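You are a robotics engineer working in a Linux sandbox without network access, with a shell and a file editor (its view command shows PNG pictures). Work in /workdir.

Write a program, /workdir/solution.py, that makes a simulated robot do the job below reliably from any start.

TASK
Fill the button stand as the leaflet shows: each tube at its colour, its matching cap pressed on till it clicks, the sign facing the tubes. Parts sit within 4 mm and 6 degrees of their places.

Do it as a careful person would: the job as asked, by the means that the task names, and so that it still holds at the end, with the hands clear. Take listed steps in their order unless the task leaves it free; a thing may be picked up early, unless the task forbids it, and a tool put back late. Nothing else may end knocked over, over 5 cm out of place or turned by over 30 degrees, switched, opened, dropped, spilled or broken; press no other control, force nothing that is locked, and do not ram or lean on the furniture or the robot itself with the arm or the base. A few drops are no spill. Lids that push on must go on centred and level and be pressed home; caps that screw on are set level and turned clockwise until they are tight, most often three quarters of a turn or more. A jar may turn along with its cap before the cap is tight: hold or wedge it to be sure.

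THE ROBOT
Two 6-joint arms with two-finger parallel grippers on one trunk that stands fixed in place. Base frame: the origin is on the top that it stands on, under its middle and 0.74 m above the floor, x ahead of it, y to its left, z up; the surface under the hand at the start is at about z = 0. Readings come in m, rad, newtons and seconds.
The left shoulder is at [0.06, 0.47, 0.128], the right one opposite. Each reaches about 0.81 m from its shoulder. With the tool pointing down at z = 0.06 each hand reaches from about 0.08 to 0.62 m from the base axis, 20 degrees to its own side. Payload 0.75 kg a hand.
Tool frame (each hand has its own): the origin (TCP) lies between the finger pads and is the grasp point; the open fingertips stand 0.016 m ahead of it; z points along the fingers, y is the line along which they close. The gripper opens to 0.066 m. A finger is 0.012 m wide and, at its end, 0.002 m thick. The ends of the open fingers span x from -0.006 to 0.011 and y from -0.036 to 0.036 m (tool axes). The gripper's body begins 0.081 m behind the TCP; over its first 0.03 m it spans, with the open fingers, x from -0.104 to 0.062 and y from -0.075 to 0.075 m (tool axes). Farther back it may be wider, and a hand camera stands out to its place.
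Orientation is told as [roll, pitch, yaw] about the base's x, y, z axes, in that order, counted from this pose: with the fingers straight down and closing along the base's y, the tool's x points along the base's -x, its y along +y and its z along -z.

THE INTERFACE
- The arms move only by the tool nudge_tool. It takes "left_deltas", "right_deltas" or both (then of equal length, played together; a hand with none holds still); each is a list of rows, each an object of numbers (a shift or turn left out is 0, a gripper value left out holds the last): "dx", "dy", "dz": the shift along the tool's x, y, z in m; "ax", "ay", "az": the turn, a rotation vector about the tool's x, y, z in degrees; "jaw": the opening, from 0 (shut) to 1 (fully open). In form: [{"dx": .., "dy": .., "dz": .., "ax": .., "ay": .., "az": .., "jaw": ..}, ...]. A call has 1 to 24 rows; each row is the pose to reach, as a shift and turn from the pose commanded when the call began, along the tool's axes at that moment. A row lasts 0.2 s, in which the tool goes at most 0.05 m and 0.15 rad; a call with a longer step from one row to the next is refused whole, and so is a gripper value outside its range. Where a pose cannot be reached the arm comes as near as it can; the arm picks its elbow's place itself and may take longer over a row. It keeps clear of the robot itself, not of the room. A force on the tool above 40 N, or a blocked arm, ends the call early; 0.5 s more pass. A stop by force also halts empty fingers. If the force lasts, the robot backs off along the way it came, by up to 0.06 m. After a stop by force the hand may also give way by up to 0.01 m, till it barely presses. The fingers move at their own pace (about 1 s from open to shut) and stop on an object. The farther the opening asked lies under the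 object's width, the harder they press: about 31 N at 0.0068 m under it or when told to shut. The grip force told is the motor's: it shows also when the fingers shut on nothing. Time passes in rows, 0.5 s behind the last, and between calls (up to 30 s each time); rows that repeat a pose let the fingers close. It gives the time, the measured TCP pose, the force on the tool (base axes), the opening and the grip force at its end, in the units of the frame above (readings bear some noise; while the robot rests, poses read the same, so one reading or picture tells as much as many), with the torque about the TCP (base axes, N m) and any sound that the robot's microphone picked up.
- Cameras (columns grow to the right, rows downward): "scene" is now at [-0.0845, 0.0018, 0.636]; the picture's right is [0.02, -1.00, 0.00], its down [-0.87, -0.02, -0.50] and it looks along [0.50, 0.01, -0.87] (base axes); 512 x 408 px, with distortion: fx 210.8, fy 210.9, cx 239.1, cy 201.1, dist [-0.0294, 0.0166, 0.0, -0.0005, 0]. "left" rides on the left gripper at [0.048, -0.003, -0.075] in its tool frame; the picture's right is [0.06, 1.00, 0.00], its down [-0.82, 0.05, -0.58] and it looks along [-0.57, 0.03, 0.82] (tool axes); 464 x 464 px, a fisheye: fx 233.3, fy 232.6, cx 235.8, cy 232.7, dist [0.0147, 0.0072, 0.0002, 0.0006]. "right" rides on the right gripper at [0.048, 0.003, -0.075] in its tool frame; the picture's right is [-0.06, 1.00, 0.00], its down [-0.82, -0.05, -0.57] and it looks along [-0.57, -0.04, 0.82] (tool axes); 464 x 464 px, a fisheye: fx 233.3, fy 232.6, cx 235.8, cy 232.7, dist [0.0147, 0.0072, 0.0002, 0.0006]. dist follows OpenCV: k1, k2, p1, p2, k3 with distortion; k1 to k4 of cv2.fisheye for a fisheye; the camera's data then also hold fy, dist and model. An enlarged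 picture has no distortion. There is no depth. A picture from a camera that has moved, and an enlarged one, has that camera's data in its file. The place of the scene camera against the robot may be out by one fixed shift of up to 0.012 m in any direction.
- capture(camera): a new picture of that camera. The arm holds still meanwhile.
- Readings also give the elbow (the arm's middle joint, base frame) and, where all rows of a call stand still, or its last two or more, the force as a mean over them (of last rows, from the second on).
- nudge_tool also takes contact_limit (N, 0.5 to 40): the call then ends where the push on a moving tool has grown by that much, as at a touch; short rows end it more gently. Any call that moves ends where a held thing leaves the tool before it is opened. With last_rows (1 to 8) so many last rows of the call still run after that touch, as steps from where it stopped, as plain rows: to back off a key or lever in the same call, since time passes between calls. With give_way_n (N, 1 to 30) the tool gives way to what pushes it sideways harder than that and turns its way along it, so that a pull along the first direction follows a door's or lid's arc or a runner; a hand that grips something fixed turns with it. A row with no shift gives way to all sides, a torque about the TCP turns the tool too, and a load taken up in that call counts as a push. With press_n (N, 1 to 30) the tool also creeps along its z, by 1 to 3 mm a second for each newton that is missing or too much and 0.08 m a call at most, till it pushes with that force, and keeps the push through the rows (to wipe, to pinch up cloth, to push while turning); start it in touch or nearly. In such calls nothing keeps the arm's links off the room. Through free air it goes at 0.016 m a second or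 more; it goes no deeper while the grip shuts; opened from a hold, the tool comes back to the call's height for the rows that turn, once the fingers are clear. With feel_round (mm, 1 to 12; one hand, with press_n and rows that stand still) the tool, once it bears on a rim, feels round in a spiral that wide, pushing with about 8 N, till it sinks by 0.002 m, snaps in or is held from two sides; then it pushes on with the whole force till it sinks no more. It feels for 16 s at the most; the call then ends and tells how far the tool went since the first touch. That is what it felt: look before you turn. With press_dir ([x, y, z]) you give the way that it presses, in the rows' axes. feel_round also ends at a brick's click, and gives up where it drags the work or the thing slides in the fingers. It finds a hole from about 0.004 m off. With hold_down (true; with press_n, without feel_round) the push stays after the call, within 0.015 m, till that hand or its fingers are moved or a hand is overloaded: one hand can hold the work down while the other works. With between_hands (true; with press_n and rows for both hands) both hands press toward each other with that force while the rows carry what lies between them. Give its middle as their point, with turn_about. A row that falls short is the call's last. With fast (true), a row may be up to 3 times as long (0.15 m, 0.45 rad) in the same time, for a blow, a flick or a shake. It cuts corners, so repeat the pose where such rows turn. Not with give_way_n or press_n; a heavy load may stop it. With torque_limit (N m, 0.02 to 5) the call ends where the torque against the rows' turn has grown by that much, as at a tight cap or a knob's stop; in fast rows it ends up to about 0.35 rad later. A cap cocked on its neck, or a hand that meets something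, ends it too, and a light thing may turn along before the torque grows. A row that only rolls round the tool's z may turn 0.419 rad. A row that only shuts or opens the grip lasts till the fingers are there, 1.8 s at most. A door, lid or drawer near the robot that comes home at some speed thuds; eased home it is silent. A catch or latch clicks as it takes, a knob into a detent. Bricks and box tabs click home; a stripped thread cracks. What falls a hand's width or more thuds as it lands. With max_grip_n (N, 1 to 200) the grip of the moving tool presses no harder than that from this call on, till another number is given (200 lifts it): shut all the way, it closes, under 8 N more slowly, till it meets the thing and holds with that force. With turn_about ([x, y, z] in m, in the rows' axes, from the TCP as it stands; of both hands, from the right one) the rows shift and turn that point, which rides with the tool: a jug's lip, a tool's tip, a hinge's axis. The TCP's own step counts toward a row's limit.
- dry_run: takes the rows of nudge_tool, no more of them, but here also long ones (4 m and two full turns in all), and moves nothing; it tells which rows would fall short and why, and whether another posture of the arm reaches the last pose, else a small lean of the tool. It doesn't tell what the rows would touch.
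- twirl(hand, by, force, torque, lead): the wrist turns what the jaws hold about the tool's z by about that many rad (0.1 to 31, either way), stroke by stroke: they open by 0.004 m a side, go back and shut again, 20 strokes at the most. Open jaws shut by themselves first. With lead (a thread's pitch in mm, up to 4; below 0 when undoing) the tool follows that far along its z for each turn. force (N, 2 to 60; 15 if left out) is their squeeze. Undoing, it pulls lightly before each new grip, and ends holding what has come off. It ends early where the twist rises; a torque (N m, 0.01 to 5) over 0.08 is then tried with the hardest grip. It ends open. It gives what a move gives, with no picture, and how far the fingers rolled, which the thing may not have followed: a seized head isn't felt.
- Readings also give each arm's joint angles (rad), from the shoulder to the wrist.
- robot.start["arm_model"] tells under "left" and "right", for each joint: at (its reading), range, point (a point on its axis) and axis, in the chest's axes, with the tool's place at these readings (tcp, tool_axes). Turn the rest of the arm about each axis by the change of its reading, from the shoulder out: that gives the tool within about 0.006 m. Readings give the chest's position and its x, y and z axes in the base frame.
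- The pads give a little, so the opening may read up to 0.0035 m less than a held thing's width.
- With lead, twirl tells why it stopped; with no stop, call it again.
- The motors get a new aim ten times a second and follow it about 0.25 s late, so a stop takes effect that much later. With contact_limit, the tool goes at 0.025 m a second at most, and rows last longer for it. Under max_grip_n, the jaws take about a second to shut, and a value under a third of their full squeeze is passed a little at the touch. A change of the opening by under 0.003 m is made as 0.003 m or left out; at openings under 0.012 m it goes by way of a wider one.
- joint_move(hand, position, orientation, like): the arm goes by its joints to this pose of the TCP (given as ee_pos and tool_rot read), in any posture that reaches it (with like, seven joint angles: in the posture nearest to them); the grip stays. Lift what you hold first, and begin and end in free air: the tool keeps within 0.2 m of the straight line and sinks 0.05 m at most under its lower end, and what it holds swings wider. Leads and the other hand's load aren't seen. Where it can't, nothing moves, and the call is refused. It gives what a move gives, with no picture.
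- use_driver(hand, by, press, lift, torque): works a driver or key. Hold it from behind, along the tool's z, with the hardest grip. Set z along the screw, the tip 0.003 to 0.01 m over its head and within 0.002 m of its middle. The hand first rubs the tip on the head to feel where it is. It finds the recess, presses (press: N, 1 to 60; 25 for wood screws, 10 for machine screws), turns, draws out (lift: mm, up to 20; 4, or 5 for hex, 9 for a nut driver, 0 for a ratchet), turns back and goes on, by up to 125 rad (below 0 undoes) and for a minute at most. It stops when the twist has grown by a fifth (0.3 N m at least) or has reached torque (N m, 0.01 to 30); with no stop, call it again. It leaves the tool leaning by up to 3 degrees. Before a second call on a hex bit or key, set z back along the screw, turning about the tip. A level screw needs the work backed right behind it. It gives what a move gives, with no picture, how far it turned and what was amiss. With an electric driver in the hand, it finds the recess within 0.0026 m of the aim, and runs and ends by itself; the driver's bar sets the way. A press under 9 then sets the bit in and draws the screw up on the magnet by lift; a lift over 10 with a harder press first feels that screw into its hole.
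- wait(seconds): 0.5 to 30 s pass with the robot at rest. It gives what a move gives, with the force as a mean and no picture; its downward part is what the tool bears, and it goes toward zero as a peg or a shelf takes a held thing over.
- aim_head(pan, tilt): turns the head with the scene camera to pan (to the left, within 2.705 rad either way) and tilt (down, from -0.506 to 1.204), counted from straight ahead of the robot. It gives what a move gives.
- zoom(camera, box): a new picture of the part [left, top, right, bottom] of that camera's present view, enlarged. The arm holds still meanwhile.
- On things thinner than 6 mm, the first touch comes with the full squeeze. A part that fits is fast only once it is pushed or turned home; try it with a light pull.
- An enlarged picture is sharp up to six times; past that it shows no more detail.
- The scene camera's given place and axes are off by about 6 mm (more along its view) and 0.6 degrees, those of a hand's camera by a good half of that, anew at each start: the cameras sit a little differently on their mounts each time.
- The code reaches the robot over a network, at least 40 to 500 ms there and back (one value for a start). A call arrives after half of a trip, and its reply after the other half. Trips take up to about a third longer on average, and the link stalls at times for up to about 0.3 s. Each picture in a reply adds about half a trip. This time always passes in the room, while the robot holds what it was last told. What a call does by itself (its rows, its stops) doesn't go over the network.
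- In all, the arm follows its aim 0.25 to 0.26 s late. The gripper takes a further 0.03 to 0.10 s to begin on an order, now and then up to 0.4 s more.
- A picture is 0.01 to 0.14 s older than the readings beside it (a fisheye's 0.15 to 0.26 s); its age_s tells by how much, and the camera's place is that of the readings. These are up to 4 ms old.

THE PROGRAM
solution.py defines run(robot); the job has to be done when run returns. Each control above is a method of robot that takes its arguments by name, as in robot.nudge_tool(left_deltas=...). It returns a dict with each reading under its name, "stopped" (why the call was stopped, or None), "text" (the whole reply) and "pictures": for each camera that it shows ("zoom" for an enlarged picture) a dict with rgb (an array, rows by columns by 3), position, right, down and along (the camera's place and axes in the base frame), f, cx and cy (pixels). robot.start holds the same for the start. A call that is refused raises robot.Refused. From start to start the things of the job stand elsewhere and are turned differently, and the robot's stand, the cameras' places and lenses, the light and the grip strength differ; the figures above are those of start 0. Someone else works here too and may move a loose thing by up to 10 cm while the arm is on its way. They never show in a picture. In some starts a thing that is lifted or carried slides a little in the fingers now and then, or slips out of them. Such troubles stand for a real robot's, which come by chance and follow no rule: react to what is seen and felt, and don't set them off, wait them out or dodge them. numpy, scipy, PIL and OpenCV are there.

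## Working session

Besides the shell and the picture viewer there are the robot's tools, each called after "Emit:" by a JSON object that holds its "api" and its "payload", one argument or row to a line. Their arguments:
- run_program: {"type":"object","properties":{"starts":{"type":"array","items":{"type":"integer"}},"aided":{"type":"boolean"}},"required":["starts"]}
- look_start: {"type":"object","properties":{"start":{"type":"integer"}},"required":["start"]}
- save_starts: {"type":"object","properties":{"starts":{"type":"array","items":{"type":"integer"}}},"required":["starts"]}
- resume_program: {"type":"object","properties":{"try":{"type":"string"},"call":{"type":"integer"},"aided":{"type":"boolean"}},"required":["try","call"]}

Start 0 reads:
clock: 0.0
left_ee_pos: [0.3431, 0.0806, 0.2224]
left_tool_rot: [0.019, 0.014, -0.007]
left_contact_force: [1.1, -0.1, -0.3]
left_wrist_torque: [-0.02, 0.04, -0.01]
left_opening: 0.066
left_grip_force: 0.1
left_joint angles: [0.942, 0.478, 0.0, 0.908, 0.0, 1.778, 0.935]
left_elbow: [0.1723, 0.315, 0.367]
right_ee_pos: [0.3009, -0.1848, 0.2676]
right_tool_rot: [-0.014, 0.012, 0.003]
right_contact_force: [-0.4, -0.7, 0.7]
right_wrist_torque: [-0.02, 0.01, -0.05]
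right_opening: 0.066
right_grip_force: 0.1
right_joint angles: [0.869, 0.072, 0.0, 1.351, 0.0, 1.738, 0.866]
right_elbow: [0.1119, -0.408, 0.4229]
chest position: [-0.0001, 0.0001, 0.1279]
chest axes: [[1.0, -0.0002, 0.0], [0.0002, 1.0, 0.0], [0.0, 0.0, 1.0]]
head pan, tilt: [0.024, 1.049]
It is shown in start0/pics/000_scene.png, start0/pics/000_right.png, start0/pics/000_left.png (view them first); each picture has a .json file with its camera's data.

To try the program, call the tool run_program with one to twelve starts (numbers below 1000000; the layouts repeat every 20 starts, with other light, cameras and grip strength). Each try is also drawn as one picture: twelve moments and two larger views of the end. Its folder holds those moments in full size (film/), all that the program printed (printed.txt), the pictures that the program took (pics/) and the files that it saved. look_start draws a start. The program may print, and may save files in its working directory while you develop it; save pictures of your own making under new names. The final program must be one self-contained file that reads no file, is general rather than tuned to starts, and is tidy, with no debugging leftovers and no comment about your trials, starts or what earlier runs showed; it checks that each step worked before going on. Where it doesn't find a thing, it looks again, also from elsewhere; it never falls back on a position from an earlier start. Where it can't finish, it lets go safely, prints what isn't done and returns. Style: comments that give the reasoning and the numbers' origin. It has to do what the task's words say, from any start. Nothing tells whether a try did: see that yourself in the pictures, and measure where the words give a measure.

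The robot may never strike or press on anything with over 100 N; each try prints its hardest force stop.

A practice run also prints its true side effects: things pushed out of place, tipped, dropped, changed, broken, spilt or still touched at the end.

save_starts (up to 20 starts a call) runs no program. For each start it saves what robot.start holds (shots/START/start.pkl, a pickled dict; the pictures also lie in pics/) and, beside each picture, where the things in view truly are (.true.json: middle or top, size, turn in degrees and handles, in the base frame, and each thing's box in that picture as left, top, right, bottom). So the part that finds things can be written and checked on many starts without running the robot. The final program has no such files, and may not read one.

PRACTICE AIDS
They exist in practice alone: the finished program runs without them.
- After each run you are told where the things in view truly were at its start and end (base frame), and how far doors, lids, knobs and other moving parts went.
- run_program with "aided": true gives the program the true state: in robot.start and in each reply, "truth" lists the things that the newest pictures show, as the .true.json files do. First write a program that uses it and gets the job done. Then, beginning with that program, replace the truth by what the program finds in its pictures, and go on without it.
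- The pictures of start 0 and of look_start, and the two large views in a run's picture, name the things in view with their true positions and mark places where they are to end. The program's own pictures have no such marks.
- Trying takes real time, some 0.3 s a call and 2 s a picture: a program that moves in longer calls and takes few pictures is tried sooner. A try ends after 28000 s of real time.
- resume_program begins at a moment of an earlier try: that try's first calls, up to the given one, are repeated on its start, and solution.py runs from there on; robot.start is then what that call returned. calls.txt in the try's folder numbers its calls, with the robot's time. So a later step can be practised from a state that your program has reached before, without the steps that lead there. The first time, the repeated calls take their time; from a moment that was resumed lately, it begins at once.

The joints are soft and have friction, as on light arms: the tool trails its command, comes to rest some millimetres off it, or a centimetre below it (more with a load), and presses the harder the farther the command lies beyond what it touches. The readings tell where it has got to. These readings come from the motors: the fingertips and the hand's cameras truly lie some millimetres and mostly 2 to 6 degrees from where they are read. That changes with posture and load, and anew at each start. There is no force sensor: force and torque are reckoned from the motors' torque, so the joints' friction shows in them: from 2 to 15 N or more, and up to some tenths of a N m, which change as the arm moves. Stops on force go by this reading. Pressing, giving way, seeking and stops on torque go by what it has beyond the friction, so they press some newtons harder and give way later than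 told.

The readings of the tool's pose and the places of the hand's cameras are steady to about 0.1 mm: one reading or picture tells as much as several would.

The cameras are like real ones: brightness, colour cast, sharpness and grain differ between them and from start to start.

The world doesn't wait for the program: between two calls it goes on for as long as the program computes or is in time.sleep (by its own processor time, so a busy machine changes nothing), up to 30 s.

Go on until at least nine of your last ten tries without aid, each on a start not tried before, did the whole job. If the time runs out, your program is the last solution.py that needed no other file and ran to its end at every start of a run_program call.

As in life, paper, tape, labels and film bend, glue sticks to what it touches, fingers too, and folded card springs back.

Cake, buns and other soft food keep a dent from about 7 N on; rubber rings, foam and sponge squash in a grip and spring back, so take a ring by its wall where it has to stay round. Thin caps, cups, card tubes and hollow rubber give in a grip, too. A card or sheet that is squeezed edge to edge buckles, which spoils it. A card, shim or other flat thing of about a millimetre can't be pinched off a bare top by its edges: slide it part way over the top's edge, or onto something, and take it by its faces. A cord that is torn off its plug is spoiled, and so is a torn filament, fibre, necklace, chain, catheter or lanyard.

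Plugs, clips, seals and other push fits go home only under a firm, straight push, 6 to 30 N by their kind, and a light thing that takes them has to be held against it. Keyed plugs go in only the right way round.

```bash
cd /workdir; ls -laR . | head -60; cat start0/pics/*.json; nproc; free -g; python3 -c "import numpy, scipy, cv2, PIL; print(numpy.__version__, scipy.__version__, cv2.__version__, PIL.__version__)"; pip list 2>/dev/null
```

```text
.:
total 16
drwxr-xr-x  4 agent agent 4096 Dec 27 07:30 .
drwxr-xr-x 22 root  root  4096 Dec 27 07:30 ..
drwxr-xr-x  2 agent agent 4096 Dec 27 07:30 pics
drwxr-xr-x  3 agent agent 4096 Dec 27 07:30 start0

./pics:
total 8
drwxr-xr-x 2 agent agent 4096 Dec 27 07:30 .
drwxr-xr-x 4 agent agent 4096 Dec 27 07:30 ..

./start0:
total 12
drwxr-xr-x 3 agent agent 4096 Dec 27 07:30 .
drwxr-xr-x 4 agent agent 4096 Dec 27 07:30 ..
drwxr-xr-x 2 agent agent 4096 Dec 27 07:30 pics

./start0/pics:
total 856
drwxr-xr-x 2 agent agent   4096 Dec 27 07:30 .
drwxr-xr-x 3 agent agent   4096 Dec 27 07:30 ..
-rw-r--r-- 1 agent agent    272 Jan  1  1970 000_left.json
-rw-r--r-- 1 agent agent 282135 Jan  1  1970 000_left.png
-rw-r--r-- 1 agent agent    275 Jan  1  1970 000_right.json
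-rw-r--r-- 1 agent agent 287128 Jan  1  1970 000_right.png
-rw-r--r-- 1 agent agent    273 Jan  1  1970 000_scene.json
-rw-r--r-- 1 agent agent 282394 Jan  1  1970 000_scene.png
{"position": [0.2966, 0.0764, 0.298], "right": [-0.0538, 0.9984, 0.0193], "down": [0.8245, 0.0335, 0.5648], "along": [0.5633, 0.0463, -0.8249], "f": 233.3, "cx": 235.8, "cy": 232.7, "fy": 232.6, "dist": [0.0147, 0.0072, 0.0002, 0.0006], "model": "fisheye", "age_s": 0.182}{"position": [0.2542, -0.1812, 0.3425], "right": [0.0567, 0.9983, -0.015], "down": [0.8239, -0.0382, 0.5654], "along": [0.5638, -0.0445, -0.8247], "f": 233.3, "cx": 235.8, "cy": 232.7, "fy": 232.6, "dist": [0.0147, 0.0072, 0.0002, 0.0006], "model": "fisheye", "age_s": 0.227}{"position": [-0.0845, 0.0018, 0.636], "right": [0.0242, -0.9997, 0.0], "down": [-0.8666, -0.021, -0.4985], "along": [0.4984, 0.0121, -0.8669], "f": 210.8, "cx": 239.1, "cy": 201.1, "fy": 210.9, "dist": [-0.0294, 0.0166, 0.0, -0.0005, 0], "model": "radial", "age_s": 0.033}2
               total        used        free      shared  buff/cache   available
Mem:               3           0           3           0           0           3
Swap:              0           0           0
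2.3.5 1.16.1 4.12.0 12.3.0
```

View /workdir/start0/pics/000_scene.png

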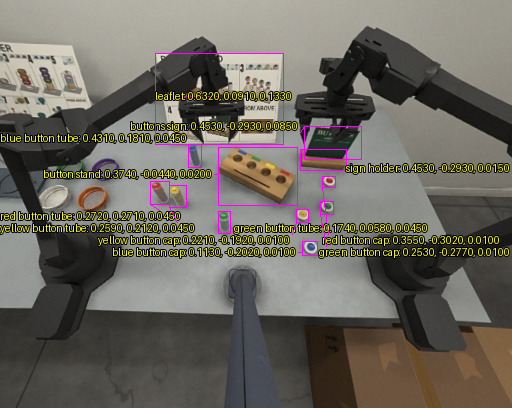

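View /workdir/start0/pics/000_right.png

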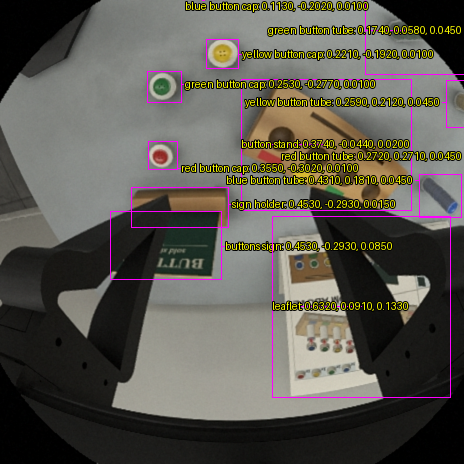

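View /workdir/start0/pics/000_left.png

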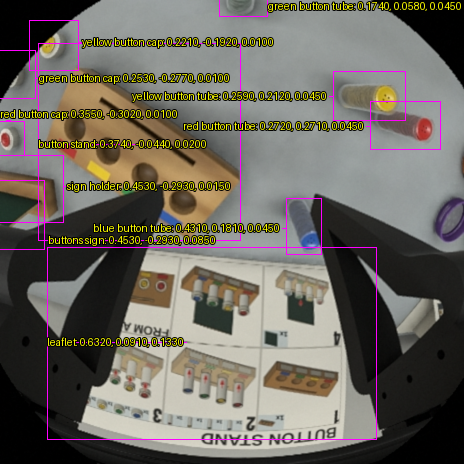

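Emit:
{"api": "save_starts", "payload": {
  "starts": [0,1,2,3,4,5,6,7,8,9,10,11,12,13,14,15,16,17,18,19]
}}

```text
shots/0: start.pkl, pics/000_scene.true.json, pics/000_right.true.json, pics/000_left.true.json
shots/1: start.pkl, pics/000_scene.true.json, pics/000_right.true.json, pics/000_left.true.json
shots/2: start.pkl, pics/000_scene.true.json, pics/000_right.true.json, pics/000_left.true.json
shots/3: start.pkl, pics/000_scene.true.json, pics/000_right.true.json, pics/000_left.true.json
shots/4: start.pkl, pics/000_scene.true.json, pics/000_right.true.json, pics/000_left.true.json
shots/5: start.pkl, pics/000_scene.true.json, pics/000_right.true.json, pics/000_left.true.json
shots/6: start.pkl, pics/000_scene.true.json, pics/000_right.true.json, pics/000_left.true.json
shots/7: start.pkl, pics/000_scene.true.json, pics/000_right.true.json, pics/000_left.true.json
shots/8: start.pkl, pics/000_scene.true.json, pics/000_right.true.json, pics/000_left.true.json
shots/9: start.pkl, pics/000_scene.true.json, pics/000_right.true.json, pics/000_left.true.json
shots/10: start.pkl, pics/000_scene.true.json, pics/000_right.true.json, pics/000_left.true.json
shots/11: start.pkl, pics/000_scene.true.json, pics/000_right.true.json, pics/000_left.true.json
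shots/12: start.pkl, pics/000_scene.true.json, pics/000_right.true.json, pics/000_left.true.json
shots/13: start.pkl, pics/000_scene.true.json, pics/000_right.true.json, pics/000_left.true.json
shots/14: start.pkl, pics/000_scene.true.json, pics/000_right.true.json, pics/000_left.true.json
shots/15: start.pkl, pics/000_scene.true.json, pics/000_right.true.json, pics/000_left.true.json
shots/16: start.pkl, pics/000_scene.true.json, pics/000_right.true.json, pics/000_left.true.json
shots/17: start.pkl, pics/000_scene.true.json, pics/000_right.true.json, pics/000_left.true.json
shots/18: start.pkl, pics/000_scene.true.json, pics/000_right.true.json, pics/000_left.true.json
shots/19: start.pkl, pics/000_scene.true.json, pics/000_right.true.json, pics/000_left.true.json
```

Emit:
{"api": "look_start", "payload": {
  "start": 1
}}

```text
clock: 0.0
left_ee_pos: [0.3665, 0.2007, 0.2235]
left_tool_rot: [0.016, 0.018, -0.004]
left_contact_force: [-0.2, -0.3, -0.1]
left_wrist_torque: [-0.04, 0.01, 0.03]
left_opening: 0.0659
left_grip_force: 0.1
left_joint angles: [0.721, 0.182, 0.0, 1.353, 0.0, 1.63, 0.716]
left_elbow: [0.1449, 0.3962, 0.4119]
right_ee_pos: [0.2737, -0.0905, 0.2743]
right_tool_rot: [-0.021, 0.012, 0.009]
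right_contact_force: [-0.3, 0.0, 0.1]
right_wrist_torque: [-0.03, -0.02, -0.01]
right_opening: 0.0659
right_grip_force: 0.0
right_joint angles: [1.058, 0.321, 0.0, 0.981, 0.0, 1.864, 1.049]
right_elbow: [0.1341, -0.338, 0.3938]
chest position: [0.0001, 0.0002, 0.1279]
chest axes: [[1.0, -0.0002, 0.0], [0.0002, 1.0, 0.0], [0.0, 0.0, 1.0]]
head pan, tilt: [0.087, 0.995]
pictures: runs/002_start1/pics/000_scene.png, runs/002_start1/pics/000_right.png, runs/002_start1/pics/000_left.png
```

```bash
cd /workdir; cat shots/0/pics/000_scene.true.json; echo; ls shots/0/pics; python3 -c "
import pickle
d=pickle.load(open('shots/0/start.pkl','rb'))
for k,v in d.items():
    if k=='pictures':
        for c,p in v.items():
            print(c,{kk:(vv if kk!='rgb' else vv.shape) for kk,vv in p.items()})
    else: print(k,repr(v))
"
```

```text
{"time_s": 0.0, "things": [{"name": "button stand", "centre": [0.374, -0.044, 0.02], "size": [0.25, 0.11, 0.04], "yaw": 59.0, "tilt": 0, "foot_top_z": [0.0, 0.04], "box": [218, 147, 297, 205]}, {"name": "red button tube", "centre": [0.272, 0.271, 0.045], "size": [0.032, 0.032, 0.09], "yaw": 178.0, "tilt": 0, "foot_top_z": [0.0, 0.09], "box": [150, 181, 169, 204]}, {"name": "yellow button tube", "centre": [0.259, 0.212, 0.045], "size": [0.032, 0.032, 0.09], "yaw": 80.0, "tilt": 0, "foot_top_z": [0.0, 0.09], "box": [169, 185, 186, 207]}, {"name": "green button tube", "centre": [0.174, 0.058, 0.045], "size": [0.032, 0.032, 0.09], "yaw": 1.0, "tilt": 0, "foot_top_z": [0.0, 0.09], "box": [218, 211, 230, 233]}, {"name": "blue button tube", "centre": [0.431, 0.181, 0.045], "size": [0.032, 0.032, 0.09], "yaw": -19.0, "tilt": 0, "foot_top_z": [0.0, 0.09], "box": [188, 144, 201, 167]}, {"name": "buttons sign", "centre": [0.453, -0.293, 0.085], "size": [0.14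, 0.004, 0.16], "yaw": -95.0, "tilt": 0, "foot_top_z": [0.005, 0.165], "box": [304, 126, 361, 159]}, {"name": "red button cap", "centre": [0.355, -0.302, 0.01], "size": [0.038, 0.038, 0.019], "yaw": -96.0, "tilt": 0, "foot_top_z": [0.0, 0.019], "box": [322, 176, 335, 187]}, {"name": "yellow button cap", "centre": [0.221, -0.192, 0.01], "size": [0.038, 0.038, 0.019], "yaw": -1.0, "tilt": 0, "foot_top_z": [0.0, 0.019], "box": [296, 209, 308, 222]}, {"name": "green button cap", "centre": [0.253, -0.277, 0.01], "size": [0.038, 0.038, 0.019], "yaw": -143.0, "tilt": 0, "foot_top_z": [0.0, 0.019], "box": [320, 201, 333, 214]}, {"name": "blue button cap", "centre": [0.113, -0.202, 0.01], "size": [0.038, 0.038, 0.019], "yaw": 154.0, "tilt": 0, "foot_top_z": [0.0, 0.019], "box": [302, 241, 317, 255]}, {"name": "leaflet", "centre": [0.632, 0.091, 0.133], "size": [0.42, 0.193, 0.265], "yaw": -88.0, "tilt": 0, "foot_top_z": [0.0, 0.265], "box": [155, 53, 283, 144]}, {"name": "sign holder", "centre": [0.453, -0.293, 0.015], "size": [0.16, 0.06, 0.03], "yaw": -95.0, "tilt": 0, "foot_top_z": [0.0, 0.03], "box": [300, 149, 346, 170]}]}
000_left.json
000_left.png
000_left.true.json
000_right.json
000_right.png
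000_right.true.json
000_scene.json
000_scene.png
000_scene.true.json
stopped None
text 'clock: 0.0\nleft_ee_pos: [0.3431, 0.0806, 0.2224]\nleft_tool_rot: [0.019, 0.014, -0.007]\nleft_contact_force: [1.1, -0.1, -0.3]\nleft_wrist_torque: [-0.02, 0.04, -0.01]\nleft_opening: 0.066\nleft_grip_force: 0.1\nleft_joint angles: [0.942, 0.478, 0.0, 0.908, 0.0, 1.778, 0.935]\nleft_elbow: [0.1723, 0.315, 0.367]\nright_ee_pos: [0.3009, -0.1848, 0.2676]\nright_tool_rot: [-0.014, 0.012, 0.003]\nright_contact_force: [-0.4, -0.7, 0.7]\nright_wrist_torque: [-0.02, 0.01, -0.05]\nright_opening: 0.066\nright_grip_force: 0.1\nright_joint angles: [0.869, 0.072, 0.0, 1.351, 0.0, 1.738, 0.866]\nright_elbow: [0.1119, -0.408, 0.4229]\nchest position: [-0.0001, 0.0001, 0.1279]\nchest axes: [[1.0, -0.0002, 0.0], [0.0002, 1.0, 0.0], [0.0, 0.0, 1.0]]\nhead pan, tilt: [0.024, 1.049]'
clock 0.0
left_ee_pos [0.3431, 0.0806, 0.2224]
left_tool_rot [0.019, 0.014, -0.007]
left_contact_force [1.1, -0.1, -0.3]
left_wrist_torque [-0.02, 0.04, -0.01]
left_opening 0.066
left_grip_force 0.1
left_joint angles [0.942, 0.478, 0.0, 0.908, 0.0, 1.778, 0.935]
left_elbow [0.1723, 0.315, 0.367]
right_ee_pos [0.3009, -0.1848, 0.2676]
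right_tool_rot [-0.014, 0.012, 0.003]
right_contact_force [-0.4, -0.7, 0.7]
right_wrist_torque [-0.02, 0.01, -0.05]
right_opening 0.066
right_grip_force 0.1
right_joint angles [0.869, 0.072, 0.0, 1.351, 0.0, 1.738, 0.866]
right_elbow [0.1119, -0.408, 0.4229]
chest position [-0.0001, 0.0001, 0.1279]
chest axes [[1.0, -0.0002, 0.0], [0.0002, 1.0, 0.0], [0.0, 0.0, 1.0]]
head pan, tilt [0.024, 1.049]
scene {'position': array([-0.0845,  0.0018,  0.636 ]), 'right': array([ 0.0242, -0.9997,  0.    ]), 'down': array([-0.8666, -0.021 , -0.4985]), 'along': array([ 0.4984,  0.0121, -0.8669]), 'f': 210.8, 'cx': 239.1, 'cy': 201.1, 'fy': 210.9, 'dist': array([-0.0294,  0.0166,  0.    , -0.0005,  0.    ]), 'model': 'radial', 'age_s': 0.033, 'rgb': (408, 512, 3)}
right {'position': array([ 0.2542, -0.1812,  0.3425]), 'right': array([ 0.0567,  0.9983, -0.015 ]), 'down': array([ 0.8239, -0.0382,  0.5654]), 'along': array([ 0.5638, -0.0445, -0.8247]), 'f': 233.3, 'cx': 235.8, 'cy': 232.7, 'fy': 232.6, 'dist': array([0.0147, 0.0072, 0.0002, 0.0006]), 'model': 'fisheye', 'age_s': 0.227, 'rgb': (464, 464, 3)}
left {'position': array([0.2966, 0.0764, 0.298 ]), 'right': array([-0.0538,  0.9984,  0.0193]), 'down': array([0.8245, 0.0335, 0.5648]), 'along': array([ 0.5633,  0.0463, -0.8249]), 'f': 233.3, 'cx': 235.8, 'cy': 232.7, 'fy': 232.6, 'dist': array([0.0147, 0.0072, 0.0002, 0.0006]), 'model': 'fisheye', 'age_s': 0.182, 'rgb': (464, 464, 3)}
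arm_model {'left': {'at': [0.94195, 0.47857, 0.0, 0.90705, 0.00035, 1.77901, 0.93497], 'range': [[-3.05433, 3.05433], [-1.81514, 1.22173], [0.0, 0.0], [0.03491, 3.10669], [-3.05433, 3.05433], [-1.8326, 2.19911], [-3.05433, 3.05433]], 'point': [[0.06, 0.47, -0.048], [0.06, 0.47, 0.0], [0.06, 0.47, 0.0], [0.1723, 0.3155, 0.2389], [0.288, 0.1565, 0.2757], [0.3458, 0.077, 0.2941], [0.3443, 0.079, 0.1894]], 'axis': [[0.0, 0.0, -1.0], [0.8087, 0.5882, 0.0], [0.0, 0.0, 0.0], [0.8087, 0.5882, 0.0], [-0.5781, 0.7949, -0.1841], [0.8088, 0.5881, -0.0004], [0.0139, -0.0185, 0.9997]], 'slides': [False, False, False, False, False, False, False], 'tcp': [0.3431, 0.0807, 0.0944], 'tool_axes': [[-0.9999, 0.0063, 0.0133], [0.0065, 0.9998, 0.0184], [-0.0131, 0.0185, -0.9997]]}, 'right': {'at': [0.86935, 0.07138, 0.0, 1.35176, 0.0007, 1.73852, 0.86568], 'range': [[-3.05433, 3.05433], [-1.81514, 1.22173], [0.0, 0.0], [0.03491, 3.10669], [-3.05433, 3.05433], [-1.8326, 2.19911], [-3.05433, 3.05433]], 'point': [[0.06, -0.47, -0.048], [0.06, -0.47, 0.0], [0.06, -0.47, 0.0], [0.1121, -0.4083, 0.295], [0.2398, -0.2572, 0.3245], [0.3036, -0.1816, 0.3392], [0.3022, -0.1832, 0.2345]], 'axis': [[0.0, 0.0, 1.0], [-0.7639, 0.6454, 0.0], [0.0, 0.0, 0.0], [-0.7639, 0.6454, 0.0], [0.6383, 0.7556, 0.1472], [-0.764, 0.6453, 0.0007], [-0.0134, -0.0148, -0.9998]], 'slides': [False, False, False, False, False, False, False], 'tcp': [0.301, -0.1846, 0.1395], 'tool_axes': [[-0.9999, -0.0029, 0.0126], [-0.0031, 0.9999, -0.0147], [-0.0126, -0.0147, -0.9998]]}}
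```

```bash
cd /workdir; mkdir -p view; python3 -c "
from PIL import Image
for b in range(2):
    W=Image.new('RGB',(512*3,408*3))
    for i in range(9):
        W.paste(Image.open(f'shots/{b*9+i}/pics/000_scene.png'),(512*(i%3),408*(i//3)))
    W.save(f'view/sc{b}.png')
"
```

```text
(no output)
```

View /workdir/view/sc0.png

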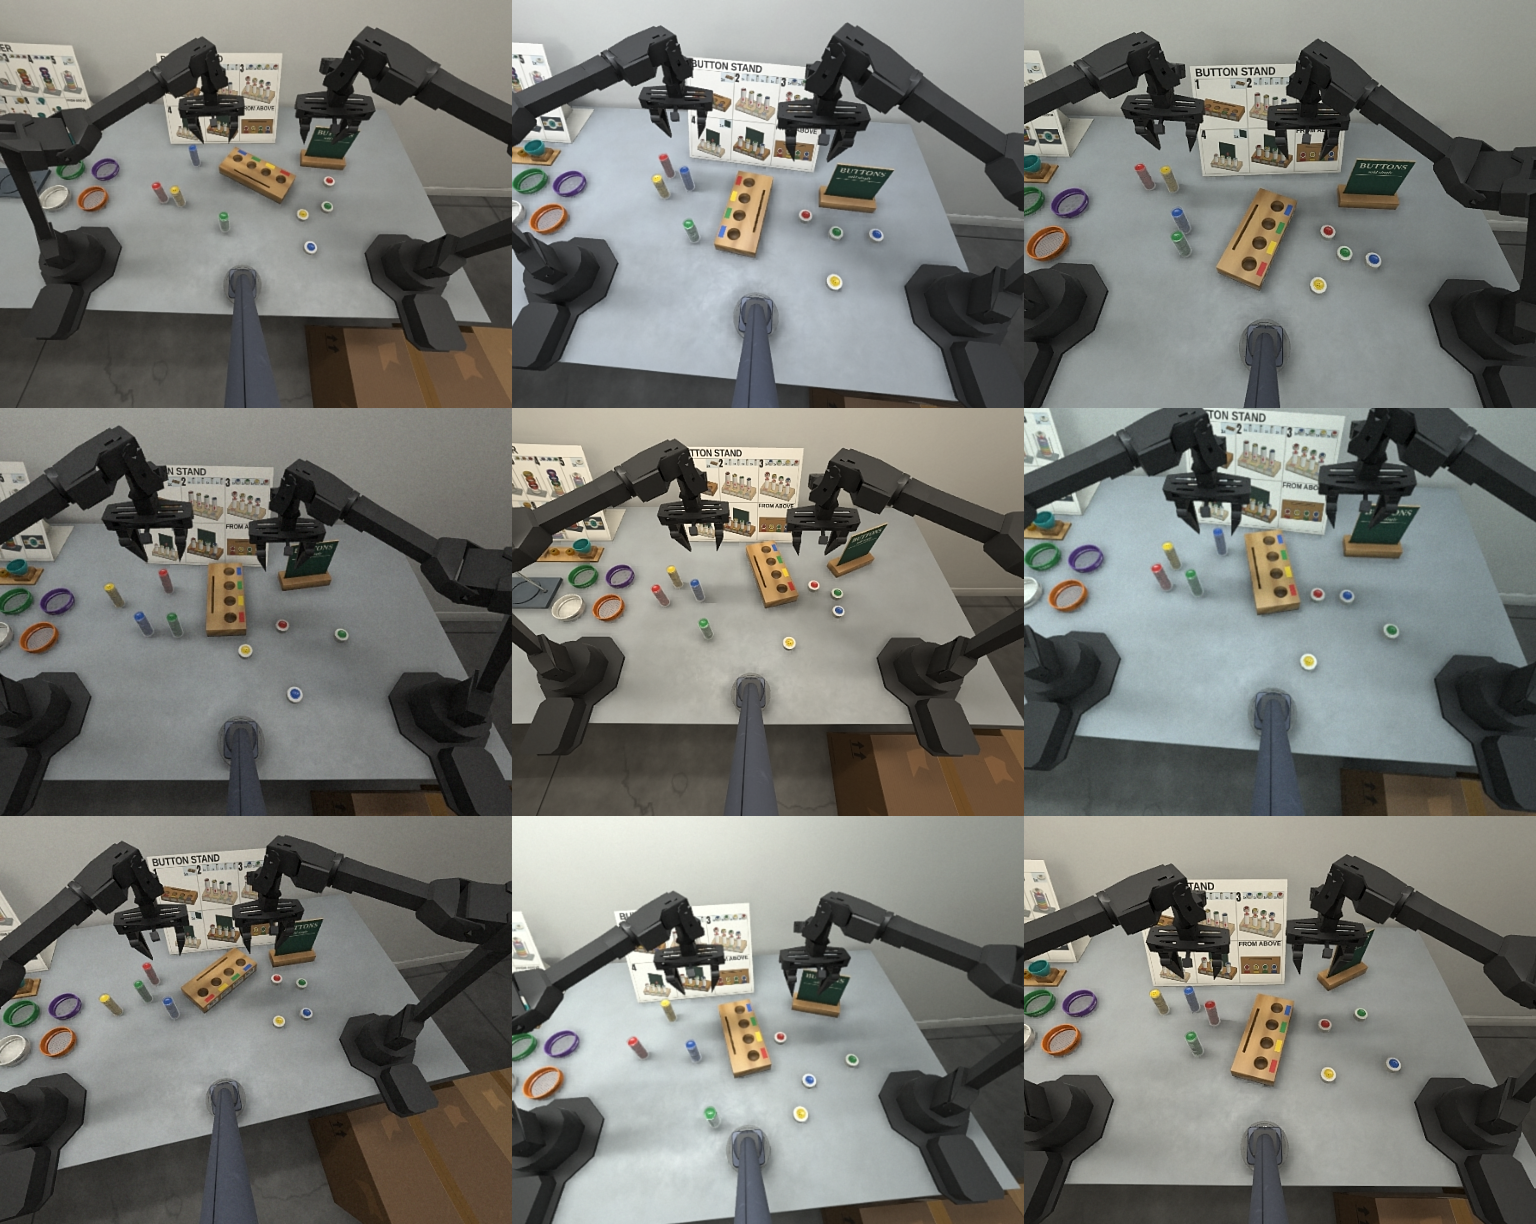

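```bash
cd /workdir; python3 -c "
import json,pickle
for s in range(20):
    T={}
    for c in ['scene','left','right']:
        for t in json.load(open(f'shots/{s}/pics/000_{c}.true.json'))['things']: T[t['name']]=t
    d=pickle.load(open(f'shots/{s}/start.pkl','rb'))
    p=d['pictures']['scene']
    print(s,'f',p['f'],p['rgb'].shape,'pos',p['position'],d['head pan, tilt'],'hand f',d['pictures']['left']['f'],d['pictures']['left']['rgb'].shape,d['pictures']['left']['model'], 'sh',d['arm_model']['left']['point'][1],d['chest position'])
    def f(n):
        t=T.get(n)
        return '(%.3f %.3f)'%tuple(t['centre'][:2]) if t else None
    print('   stand',f('button stand'),T['button stand']['yaw'],'sign',f('buttons sign'),T['buttons sign']['yaw'],'holder',T['sign holder']['yaw'],'leaflet',f('leaflet'),T['leaflet']['yaw'])
    print('   tubes',*[f(c+' button tube') for c in ['red','yellow','green','blue']])
    print('   caps ',*[f(c+' button cap') for c in ['red','yellow','green','blue']])
    print('   other',[ (n,t['centre']) for n,t in T.items() if 'button' not in n and n not in ('leaflet','sign holder')], set(tuple(t['size']) for t in T.values()) if s<3 else '')
"
```

```text
0 f 210.8 (408, 512, 3) pos [-0.0845  0.0018  0.636 ] [0.024, 1.049] hand f 233.3 (464, 464, 3) fisheye sh [0.06, 0.47, 0.0] [-0.0001, 0.0001, 0.1279]
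   stand (0.374 -0.044) 59.0 sign (0.453 -0.293) -95.0 holder -95.0 leaflet (0.632 0.091) -88.0
   tubes (0.272 0.271) (0.259 0.212) (0.174 0.058) (0.431 0.181)
   caps  (0.355 -0.302) (0.221 -0.192) (0.253 -0.277) (0.113 -0.202)
   other [] {(0.038, 0.038, 0.019), (0.032, 0.032, 0.09), (0.42, 0.193, 0.265), (0.16, 0.06, 0.03), (0.25, 0.11, 0.04), (0.14, 0.004, 0.16)}
1 f 247.5 (408, 512, 3) pos [-0.0806  0.0069  0.6401] [0.087, 0.995] hand f 233.3 (464, 464, 3) fisheye sh [0.06, 0.47, 0.0] [0.0001, 0.0002, 0.1279]
   stand (0.278 0.047) 171.0 sign (0.346 -0.249) -93.0 holder -93.0 leaflet (0.563 0.043) -94.0
   tubes (0.405 0.305) (0.324 0.302) (0.190 0.182) (0.361 0.232)
   caps  (0.280 -0.124) (0.096 -0.189) (0.232 -0.207) (0.234 -0.318)
   other [] {(0.038, 0.038, 0.019), (0.032, 0.032, 0.09), (0.42, 0.193, 0.265), (0.16, 0.06, 0.03), (0.25, 0.11, 0.04), (0.14, 0.004, 0.16)}
2 f 272.3 (408, 512, 3) pos [-0.0784  0.004   0.6423] [0.049, 0.969] hand f 233.3 (464, 464, 3) fisheye sh [0.06, 0.47, 0.0] [0.0, 0.0002, 0.128]
   stand (0.254 0.022) -21.0 sign (0.390 -0.273) -90.0 holder -90.0 leaflet (0.566 0.004) -85.0
   tubes (0.411 0.356) (0.406 0.283) (0.209 0.207) (0.272 0.222)
   caps  (0.275 -0.153) (0.134 -0.119) (0.216 -0.189) (0.201 -0.257)
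   other [('purple sieve', [0.335, 0.558, 0.012]), ('orange sieve', [0.21, 0.558, 0.012])] {(0.038, 0.038, 0.019), (0.09, 0.09, 0.024), (0.032, 0.032, 0.09), (0.42, 0.193, 0.265), (0.16, 0.06, 0.03), (0.25, 0.11, 0.04), (0.14, 0.004, 0.16)}
3 f 257.4 (408, 512, 3) pos [-7.86e-02  1.00e-04  6.42e-01] [0.002, 0.972] hand f 233.3 (464, 464, 3) fisheye sh [0.06, 0.47, 0.0] [-0.0001, -0.0, 0.1279]
   stand (0.397 0.043) 2.0 sign (0.479 -0.209) -81.0 holder -81.0 leaflet (0.643 0.114) -92.0
   tubes (0.438 0.226) (0.384 0.370) (0.282 0.178) (0.285 0.262)
   caps  (0.301 -0.121) (0.222 -0.014) (0.270 -0.285) (0.105 -0.133)
   other [] 
4 f 218.0 (408, 512, 3) pos [-0.0864  0.      0.6343] [0.0, 1.072] hand f 233.3 (464, 464, 3) fisheye sh [0.06, 0.47, 0.0] [-0.0, -0.0, 0.1281]
   stand (0.400 -0.065) 15.0 sign (0.452 -0.361) -65.0 holder -65.0 leaflet (0.658 0.043) -91.0
   tubes (0.286 0.284) (0.358 0.252) (0.173 0.130) (0.306 0.170)
   caps  (0.349 -0.214) (0.143 -0.113) (0.317 -0.287) (0.250 -0.279)
   other [('purple sieve', [0.385, 0.458, 0.012]), ('orange sieve', [0.26, 0.458, 0.012])] 
5 f 275.2 (408, 512, 3) pos [-0.0864  0.0049  0.6344] [0.066, 1.07] hand f 233.3 (464, 464, 3) fisheye sh [0.06, 0.47, 0.0] [-0.0, -0.0002, 0.1279]
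   stand (0.373 0.026) 13.0 sign (0.480 -0.265) -89.0 holder -89.0 leaflet (0.638 0.072) -94.0
   tubes (0.312 0.306) (0.384 0.295) (0.299 0.217) (0.442 0.170)
   caps  (0.305 -0.103) (0.121 -0.078) (0.212 -0.282) (0.305 -0.181)
   other [] 
6 f 218.4 (408, 512, 3) pos [-0.0887 -0.0144  0.6335] [-0.201, 1.082] hand f 233.3 (464, 464, 3) fisheye sh [0.06, 0.47, 0.0] [0.0001, 0.0002, 0.128]
   stand (0.389 -0.051) -56.0 sign (0.445 -0.327) -90.0 holder -90.0 leaflet (0.634 -0.099) -93.0
   tubes (0.433 0.173) (0.337 0.295) (0.367 0.199) (0.288 0.115)
   caps  (0.353 -0.242) (0.193 -0.201) (0.318 -0.320) (0.203 -0.295)
   other [('purple sieve', [0.385, 0.458, 0.012]), ('orange sieve', [0.26, 0.458, 0.012])] 
7 f 231.0 (408, 512, 3) pos [-0.0761 -0.0072  0.6451] [-0.086, 0.935] hand f 233.3 (464, 464, 3) fisheye sh [0.06, 0.47, 0.0] [-0.0, -0.0001, 0.1281]
   stand (0.318 -0.006) 10.0 sign (0.425 -0.269) -108.0 holder -108.0 leaflet (0.598 0.153) -88.0
   tubes (0.282 0.300) (0.416 0.229) (0.073 0.081) (0.259 0.138)
   caps  (0.304 -0.125) (0.070 -0.141) (0.208 -0.325) (0.157 -0.184)
   other [] 
8 f 253.0 (408, 512, 3) pos [-0.0799  0.0014  0.6407] [0.017, 0.988] hand f 233.3 (464, 464, 3) fisheye sh [0.06, 0.47, 0.0] [0.0001, -0.0001, 0.1282]
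   stand (0.274 -0.001) -15.0 sign (0.516 -0.256) -60.0 holder -60.0 leaflet (0.563 0.150) -88.0
   tubes (0.331 0.146) (0.368 0.301) (0.234 0.181) (0.379 0.211)
   caps  (0.316 -0.172) (0.168 -0.162) (0.355 -0.284) (0.196 -0.336)
   other [] 
9 f 253.8 (408, 512, 3) pos [-0.0771  0.0014  0.6437] [0.016, 0.951] hand f 233.3 (464, 464, 3) fisheye sh [0.06, 0.47, 0.0] [-0.0001, 0.0001, 0.1279]
   stand (0.330 0.014) 43.0 sign (0.432 -0.289) -90.0 holder -90.0 leaflet (0.627 0.043) -85.0
   tubes (0.201 0.323) (0.341 0.378) (0.142 0.238) (0.379 0.305)
   caps  (0.319 -0.185) (0.123 -0.150) (0.351 -0.287) (0.247 -0.306)
   other [('purple sieve', [0.385, 0.558, 0.012]), ('orange sieve', [0.26, 0.558, 0.012])] 
10 f 233.5 (408, 512, 3) pos [-0.0727 -0.0144  0.6504] [-0.164, 0.873] hand f 233.3 (464, 464, 3) fisheye sh [0.06, 0.47, 0.0] [0.0, -0.0001, 0.1282]
   stand (0.391 -0.097) 168.0 sign (0.492 -0.364) -95.0 holder -95.0 leaflet (0.653 -0.009) -93.0
   tubes (0.447 0.190) (0.350 0.226) (0.139 0.012) (0.464 0.126)
   caps  (0.387 -0.249) (0.298 -0.224) (0.220 -0.293) (0.091 -0.281)
   other [('purple sieve', [0.385, 0.458, 0.012]), ('orange sieve', [0.26, 0.458, 0.012])] 
11 f 273.5 (408, 512, 3) pos [-0.0821 -0.0014  0.6383] [-0.017, 1.018] hand f 233.3 (464, 464, 3) fisheye sh [0.06, 0.47, 0.0] [-0.0001, -0.0001, 0.1279]
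   stand (0.318 -0.060) -101.0 sign (0.460 -0.288) -91.0 holder -91.0 leaflet (0.623 -0.059) -93.0
   tubes (0.361 0.215) (0.243 0.309) (0.164 0.082) (0.325 0.146)
   caps  (0.377 -0.281) (0.315 -0.292) (0.312 -0.377) (0.191 -0.276)
   other [] 
12 f 277.6 (408, 512, 3) pos [-0.0735 -0.0034  0.6481] [-0.04, 0.901] hand f 233.3 (464, 464, 3) fisheye sh [0.06, 0.47, 0.0] [0.0, 0.0, 0.1282]
   stand (0.417 -0.079) -80.0 sign (0.443 -0.347) -88.0 holder -88.0 leaflet (0.655 -0.023) -87.0
   tubes (0.250 0.268) (0.315 0.251) (0.237 0.051) (0.220 0.185)
   caps  (0.349 -0.293) (0.213 -0.208) (0.314 -0.370) (0.167 -0.356)
   other [] 
13 f 266.8 (408, 512, 3) pos [-0.0841  0.0155  0.638 ] [0.202, 1.023] hand f 233.3 (464, 464, 3) fisheye sh [0.06, 0.47, 0.0] [-0.0, 0.0, 0.1281]
   stand (0.211 0.043) -179.0 sign (0.484 -0.165) -55.0 holder -55.0 leaflet (0.587 0.222) -94.0
   tubes (0.126 0.311) (0.431 0.310) (0.229 0.231) (0.329 0.345)
   caps  (0.164 -0.105) (0.235 -0.091) (0.306 -0.254) (0.058 -0.197)
   other [('purple sieve', [0.335, 0.608, 0.012]), ('orange sieve', [0.21, 0.608, 0.012])] 
14 f 211.7 (408, 512, 3) pos [-0.0738  0.0145  0.6489] [0.168, 0.89] hand f 233.3 (464, 464, 3) fisheye sh [0.06, 0.47, 0.0] [0.0001, 0.0, 0.128]
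   stand (0.269 0.055) 18.0 sign (0.549 -0.191) -103.0 holder -103.0 leaflet (0.615 0.141) -76.0
   tubes (0.323 0.293) (0.431 0.357) (0.259 0.241) (0.374 0.189)
   caps  (0.417 -0.129) (0.271 -0.143) (0.408 -0.227) (0.175 -0.104)
   other [] 
15 f 272.7 (408, 512, 3) pos [-0.0886  0.0166  0.634 ] [0.227, 1.075] hand f 233.3 (464, 464, 3) fisheye sh [0.06, 0.47, 0.0] [0.0, 0.0, 0.1281]
   stand (0.217 0.080) -4.0 sign (0.377 -0.110) -88.0 holder -88.0 leaflet (0.533 0.222) -78.0
   tubes (0.175 0.351) (0.332 0.395) (0.292 0.192) (0.355 0.232)
   caps  (0.255 -0.134) (0.195 -0.065) (0.351 -0.261) (0.167 -0.164)
   other [('purple sieve', [0.335, 0.608, 0.012]), ('orange sieve', [0.21, 0.608, 0.012])] 
16 f 226.4 (408, 512, 3) pos [-0.0816  0.0016  0.6389] [0.021, 1.011] hand f 233.3 (464, 464, 3) fisheye sh [0.06, 0.47, 0.0] [0.0001, -0.0001, 0.128]
   stand (0.288 0.001) 6.0 sign (0.455 -0.327) -80.0 holder -80.0 leaflet (0.585 0.055) -89.0
   tubes (0.314 0.285) (0.416 0.272) (0.339 0.200) (0.384 0.132)
   caps  (0.305 -0.129) (0.250 -0.215) (0.415 -0.183) (0.173 -0.236)
   other [('orange sieve', [0.26, 0.508, 0.012]), ('purple sieve', [0.385, 0.508, 0.012])] 
17 f 269.0 (408, 512, 3) pos [-0.0725 -0.0031  0.6494] [-0.035, 0.885] hand f 233.3 (464, 464, 3) fisheye sh [0.06, 0.47, 0.0] [-0.0001, -0.0, 0.1279]
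   stand (0.297 0.006) -162.0 sign (0.561 -0.224) -101.0 holder -101.0 leaflet (0.623 0.169) -87.0
   tubes (0.208 0.242) (0.281 0.317) (0.284 0.188) (0.417 0.169)
   caps  (0.346 -0.181) (0.222 -0.187) (0.414 -0.333) (0.145 -0.276)
   other [] 
18 f 275.7 (408, 512, 3) pos [-0.0743 -0.0043  0.647 ] [-0.051, 0.913] hand f 233.3 (464, 464, 3) fisheye sh [0.06, 0.47, 0.0] [-0.0001, -0.0, 0.1281]
   stand (0.387 0.061) -178.0 sign (0.573 -0.143) -89.0 holder -89.0 leaflet (0.647 0.187) -91.0
   tubes (0.356 0.176) (0.491 0.186) (0.273 0.172) (0.410 0.281)
   caps  (0.436 -0.136) (0.199 -0.026) (0.429 -0.273) (0.175 -0.205)
   other [] 
19 f 224.3 (408, 512, 3) pos [-0.0719 -0.0182  0.6525] [-0.204, 0.85] hand f 233.3 (464, 464, 3) fisheye sh [0.06, 0.47, 0.0] [0.0, -0.0, 0.1279]
   stand (0.400 -0.107) -131.0 sign (0.479 -0.340) -75.0 holder -75.0 leaflet (0.653 -0.006) -92.0
   tubes (0.485 0.110) (0.380 0.228) (0.210 0.057) (0.376 0.136)
   caps  (0.371 -0.279) (0.188 -0.192) (0.347 -0.359) (0.226 -0.283)
   other [] 
```

View /workdir/view/sc1.png

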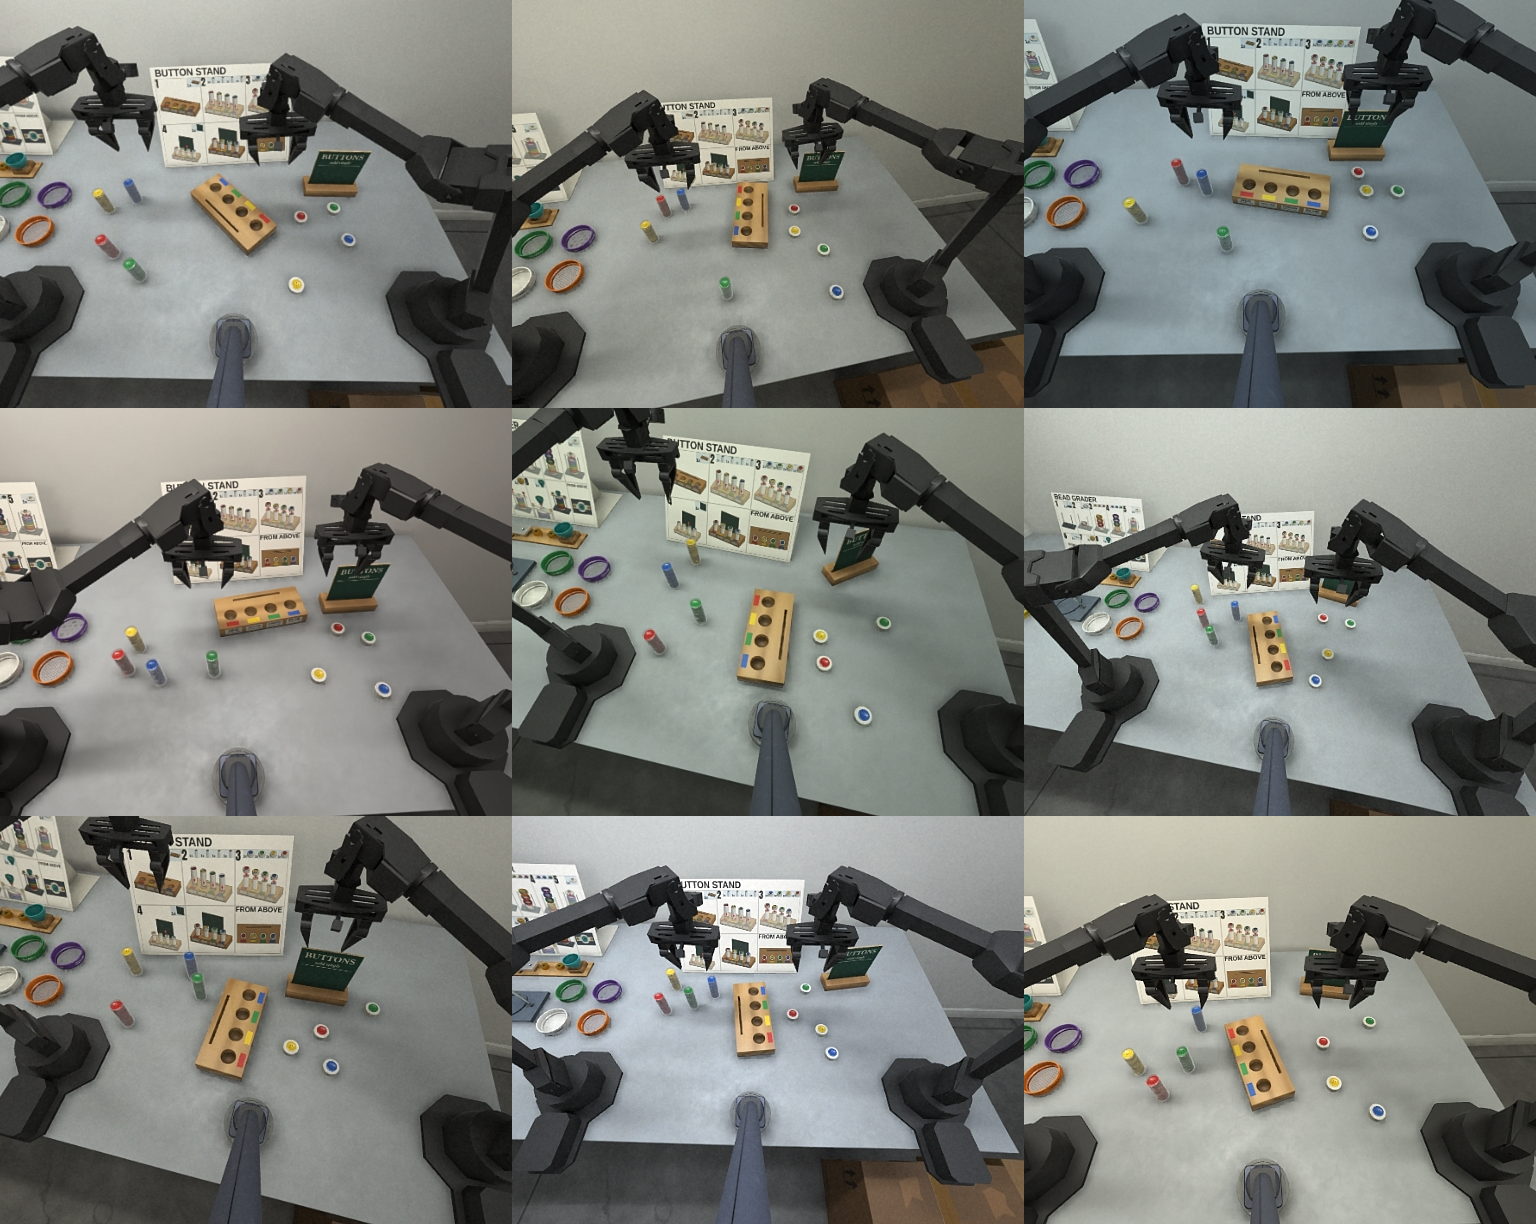

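```bash
cd /workdir; cat > solution.py <<'EOF'
import numpy as np, pickle
from scipy.spatial.transform import Rotation as Ro
R0=np.diag([-1.,1,-1])
def rot(rpy): return Ro.from_euler('xyz',rpy).as_matrix()@R0
def run(robot):
    r=robot.start
    print(dir(robot))
    cmd={h:(np.array(r[h+'_ee_pos']),rot(r[h+'_tool_rot'])) for h in ('left','right')}
    def rows(h,p,R,n):
        p0,Q=cmd[h]
        d=Q.T@(np.array(p)-p0); w=Ro.from_matrix(Q.T@R).as_rotvec(degrees=True)
        cmd[h]=(np.array(p),R)
        return [dict(dx=d[0]*k/n,dy=d[1]*k/n,dz=d[2]*k/n,ax=w[0]*k/n,ay=w[1]*k/n,az=w[2]*k/n) for k in range(1,n+1)]
    r=robot.nudge_tool(left_deltas=rows('left',[0.3,0.42,0.28],R0,14),right_deltas=rows('right',[0.25,-0.47,0.3],R0,14))
    print(r['text']); print(r.keys(), r['pictures'].keys())
    r=robot.capture(camera='scene'); print(r['text']); print(r.keys())
    for box in ([195,75,295,165],[195,110,250,165],[235,80,295,135],[235,110,295,165],[205,155,315,225],[140,150,240,250],[330,105,400,175],[320,160,400,245]):
        r=robot.zoom(camera='scene',box=box); print(r['text']); print({k:(v if k!='rgb' else v.shape) for k,v in r['pictures']['zoom'].items()})
EOF
sed -i 's/for box in .*/for box in ([175,15,345,145],[175,25,265,95],[255,25,345,95],[175,75,265,145],[255,75,345,145],[200,155,315,225],[100,150,240,260],[295,95,375,170],[320,160,400,245]):/' solution.py
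```

```text
(no output)
```

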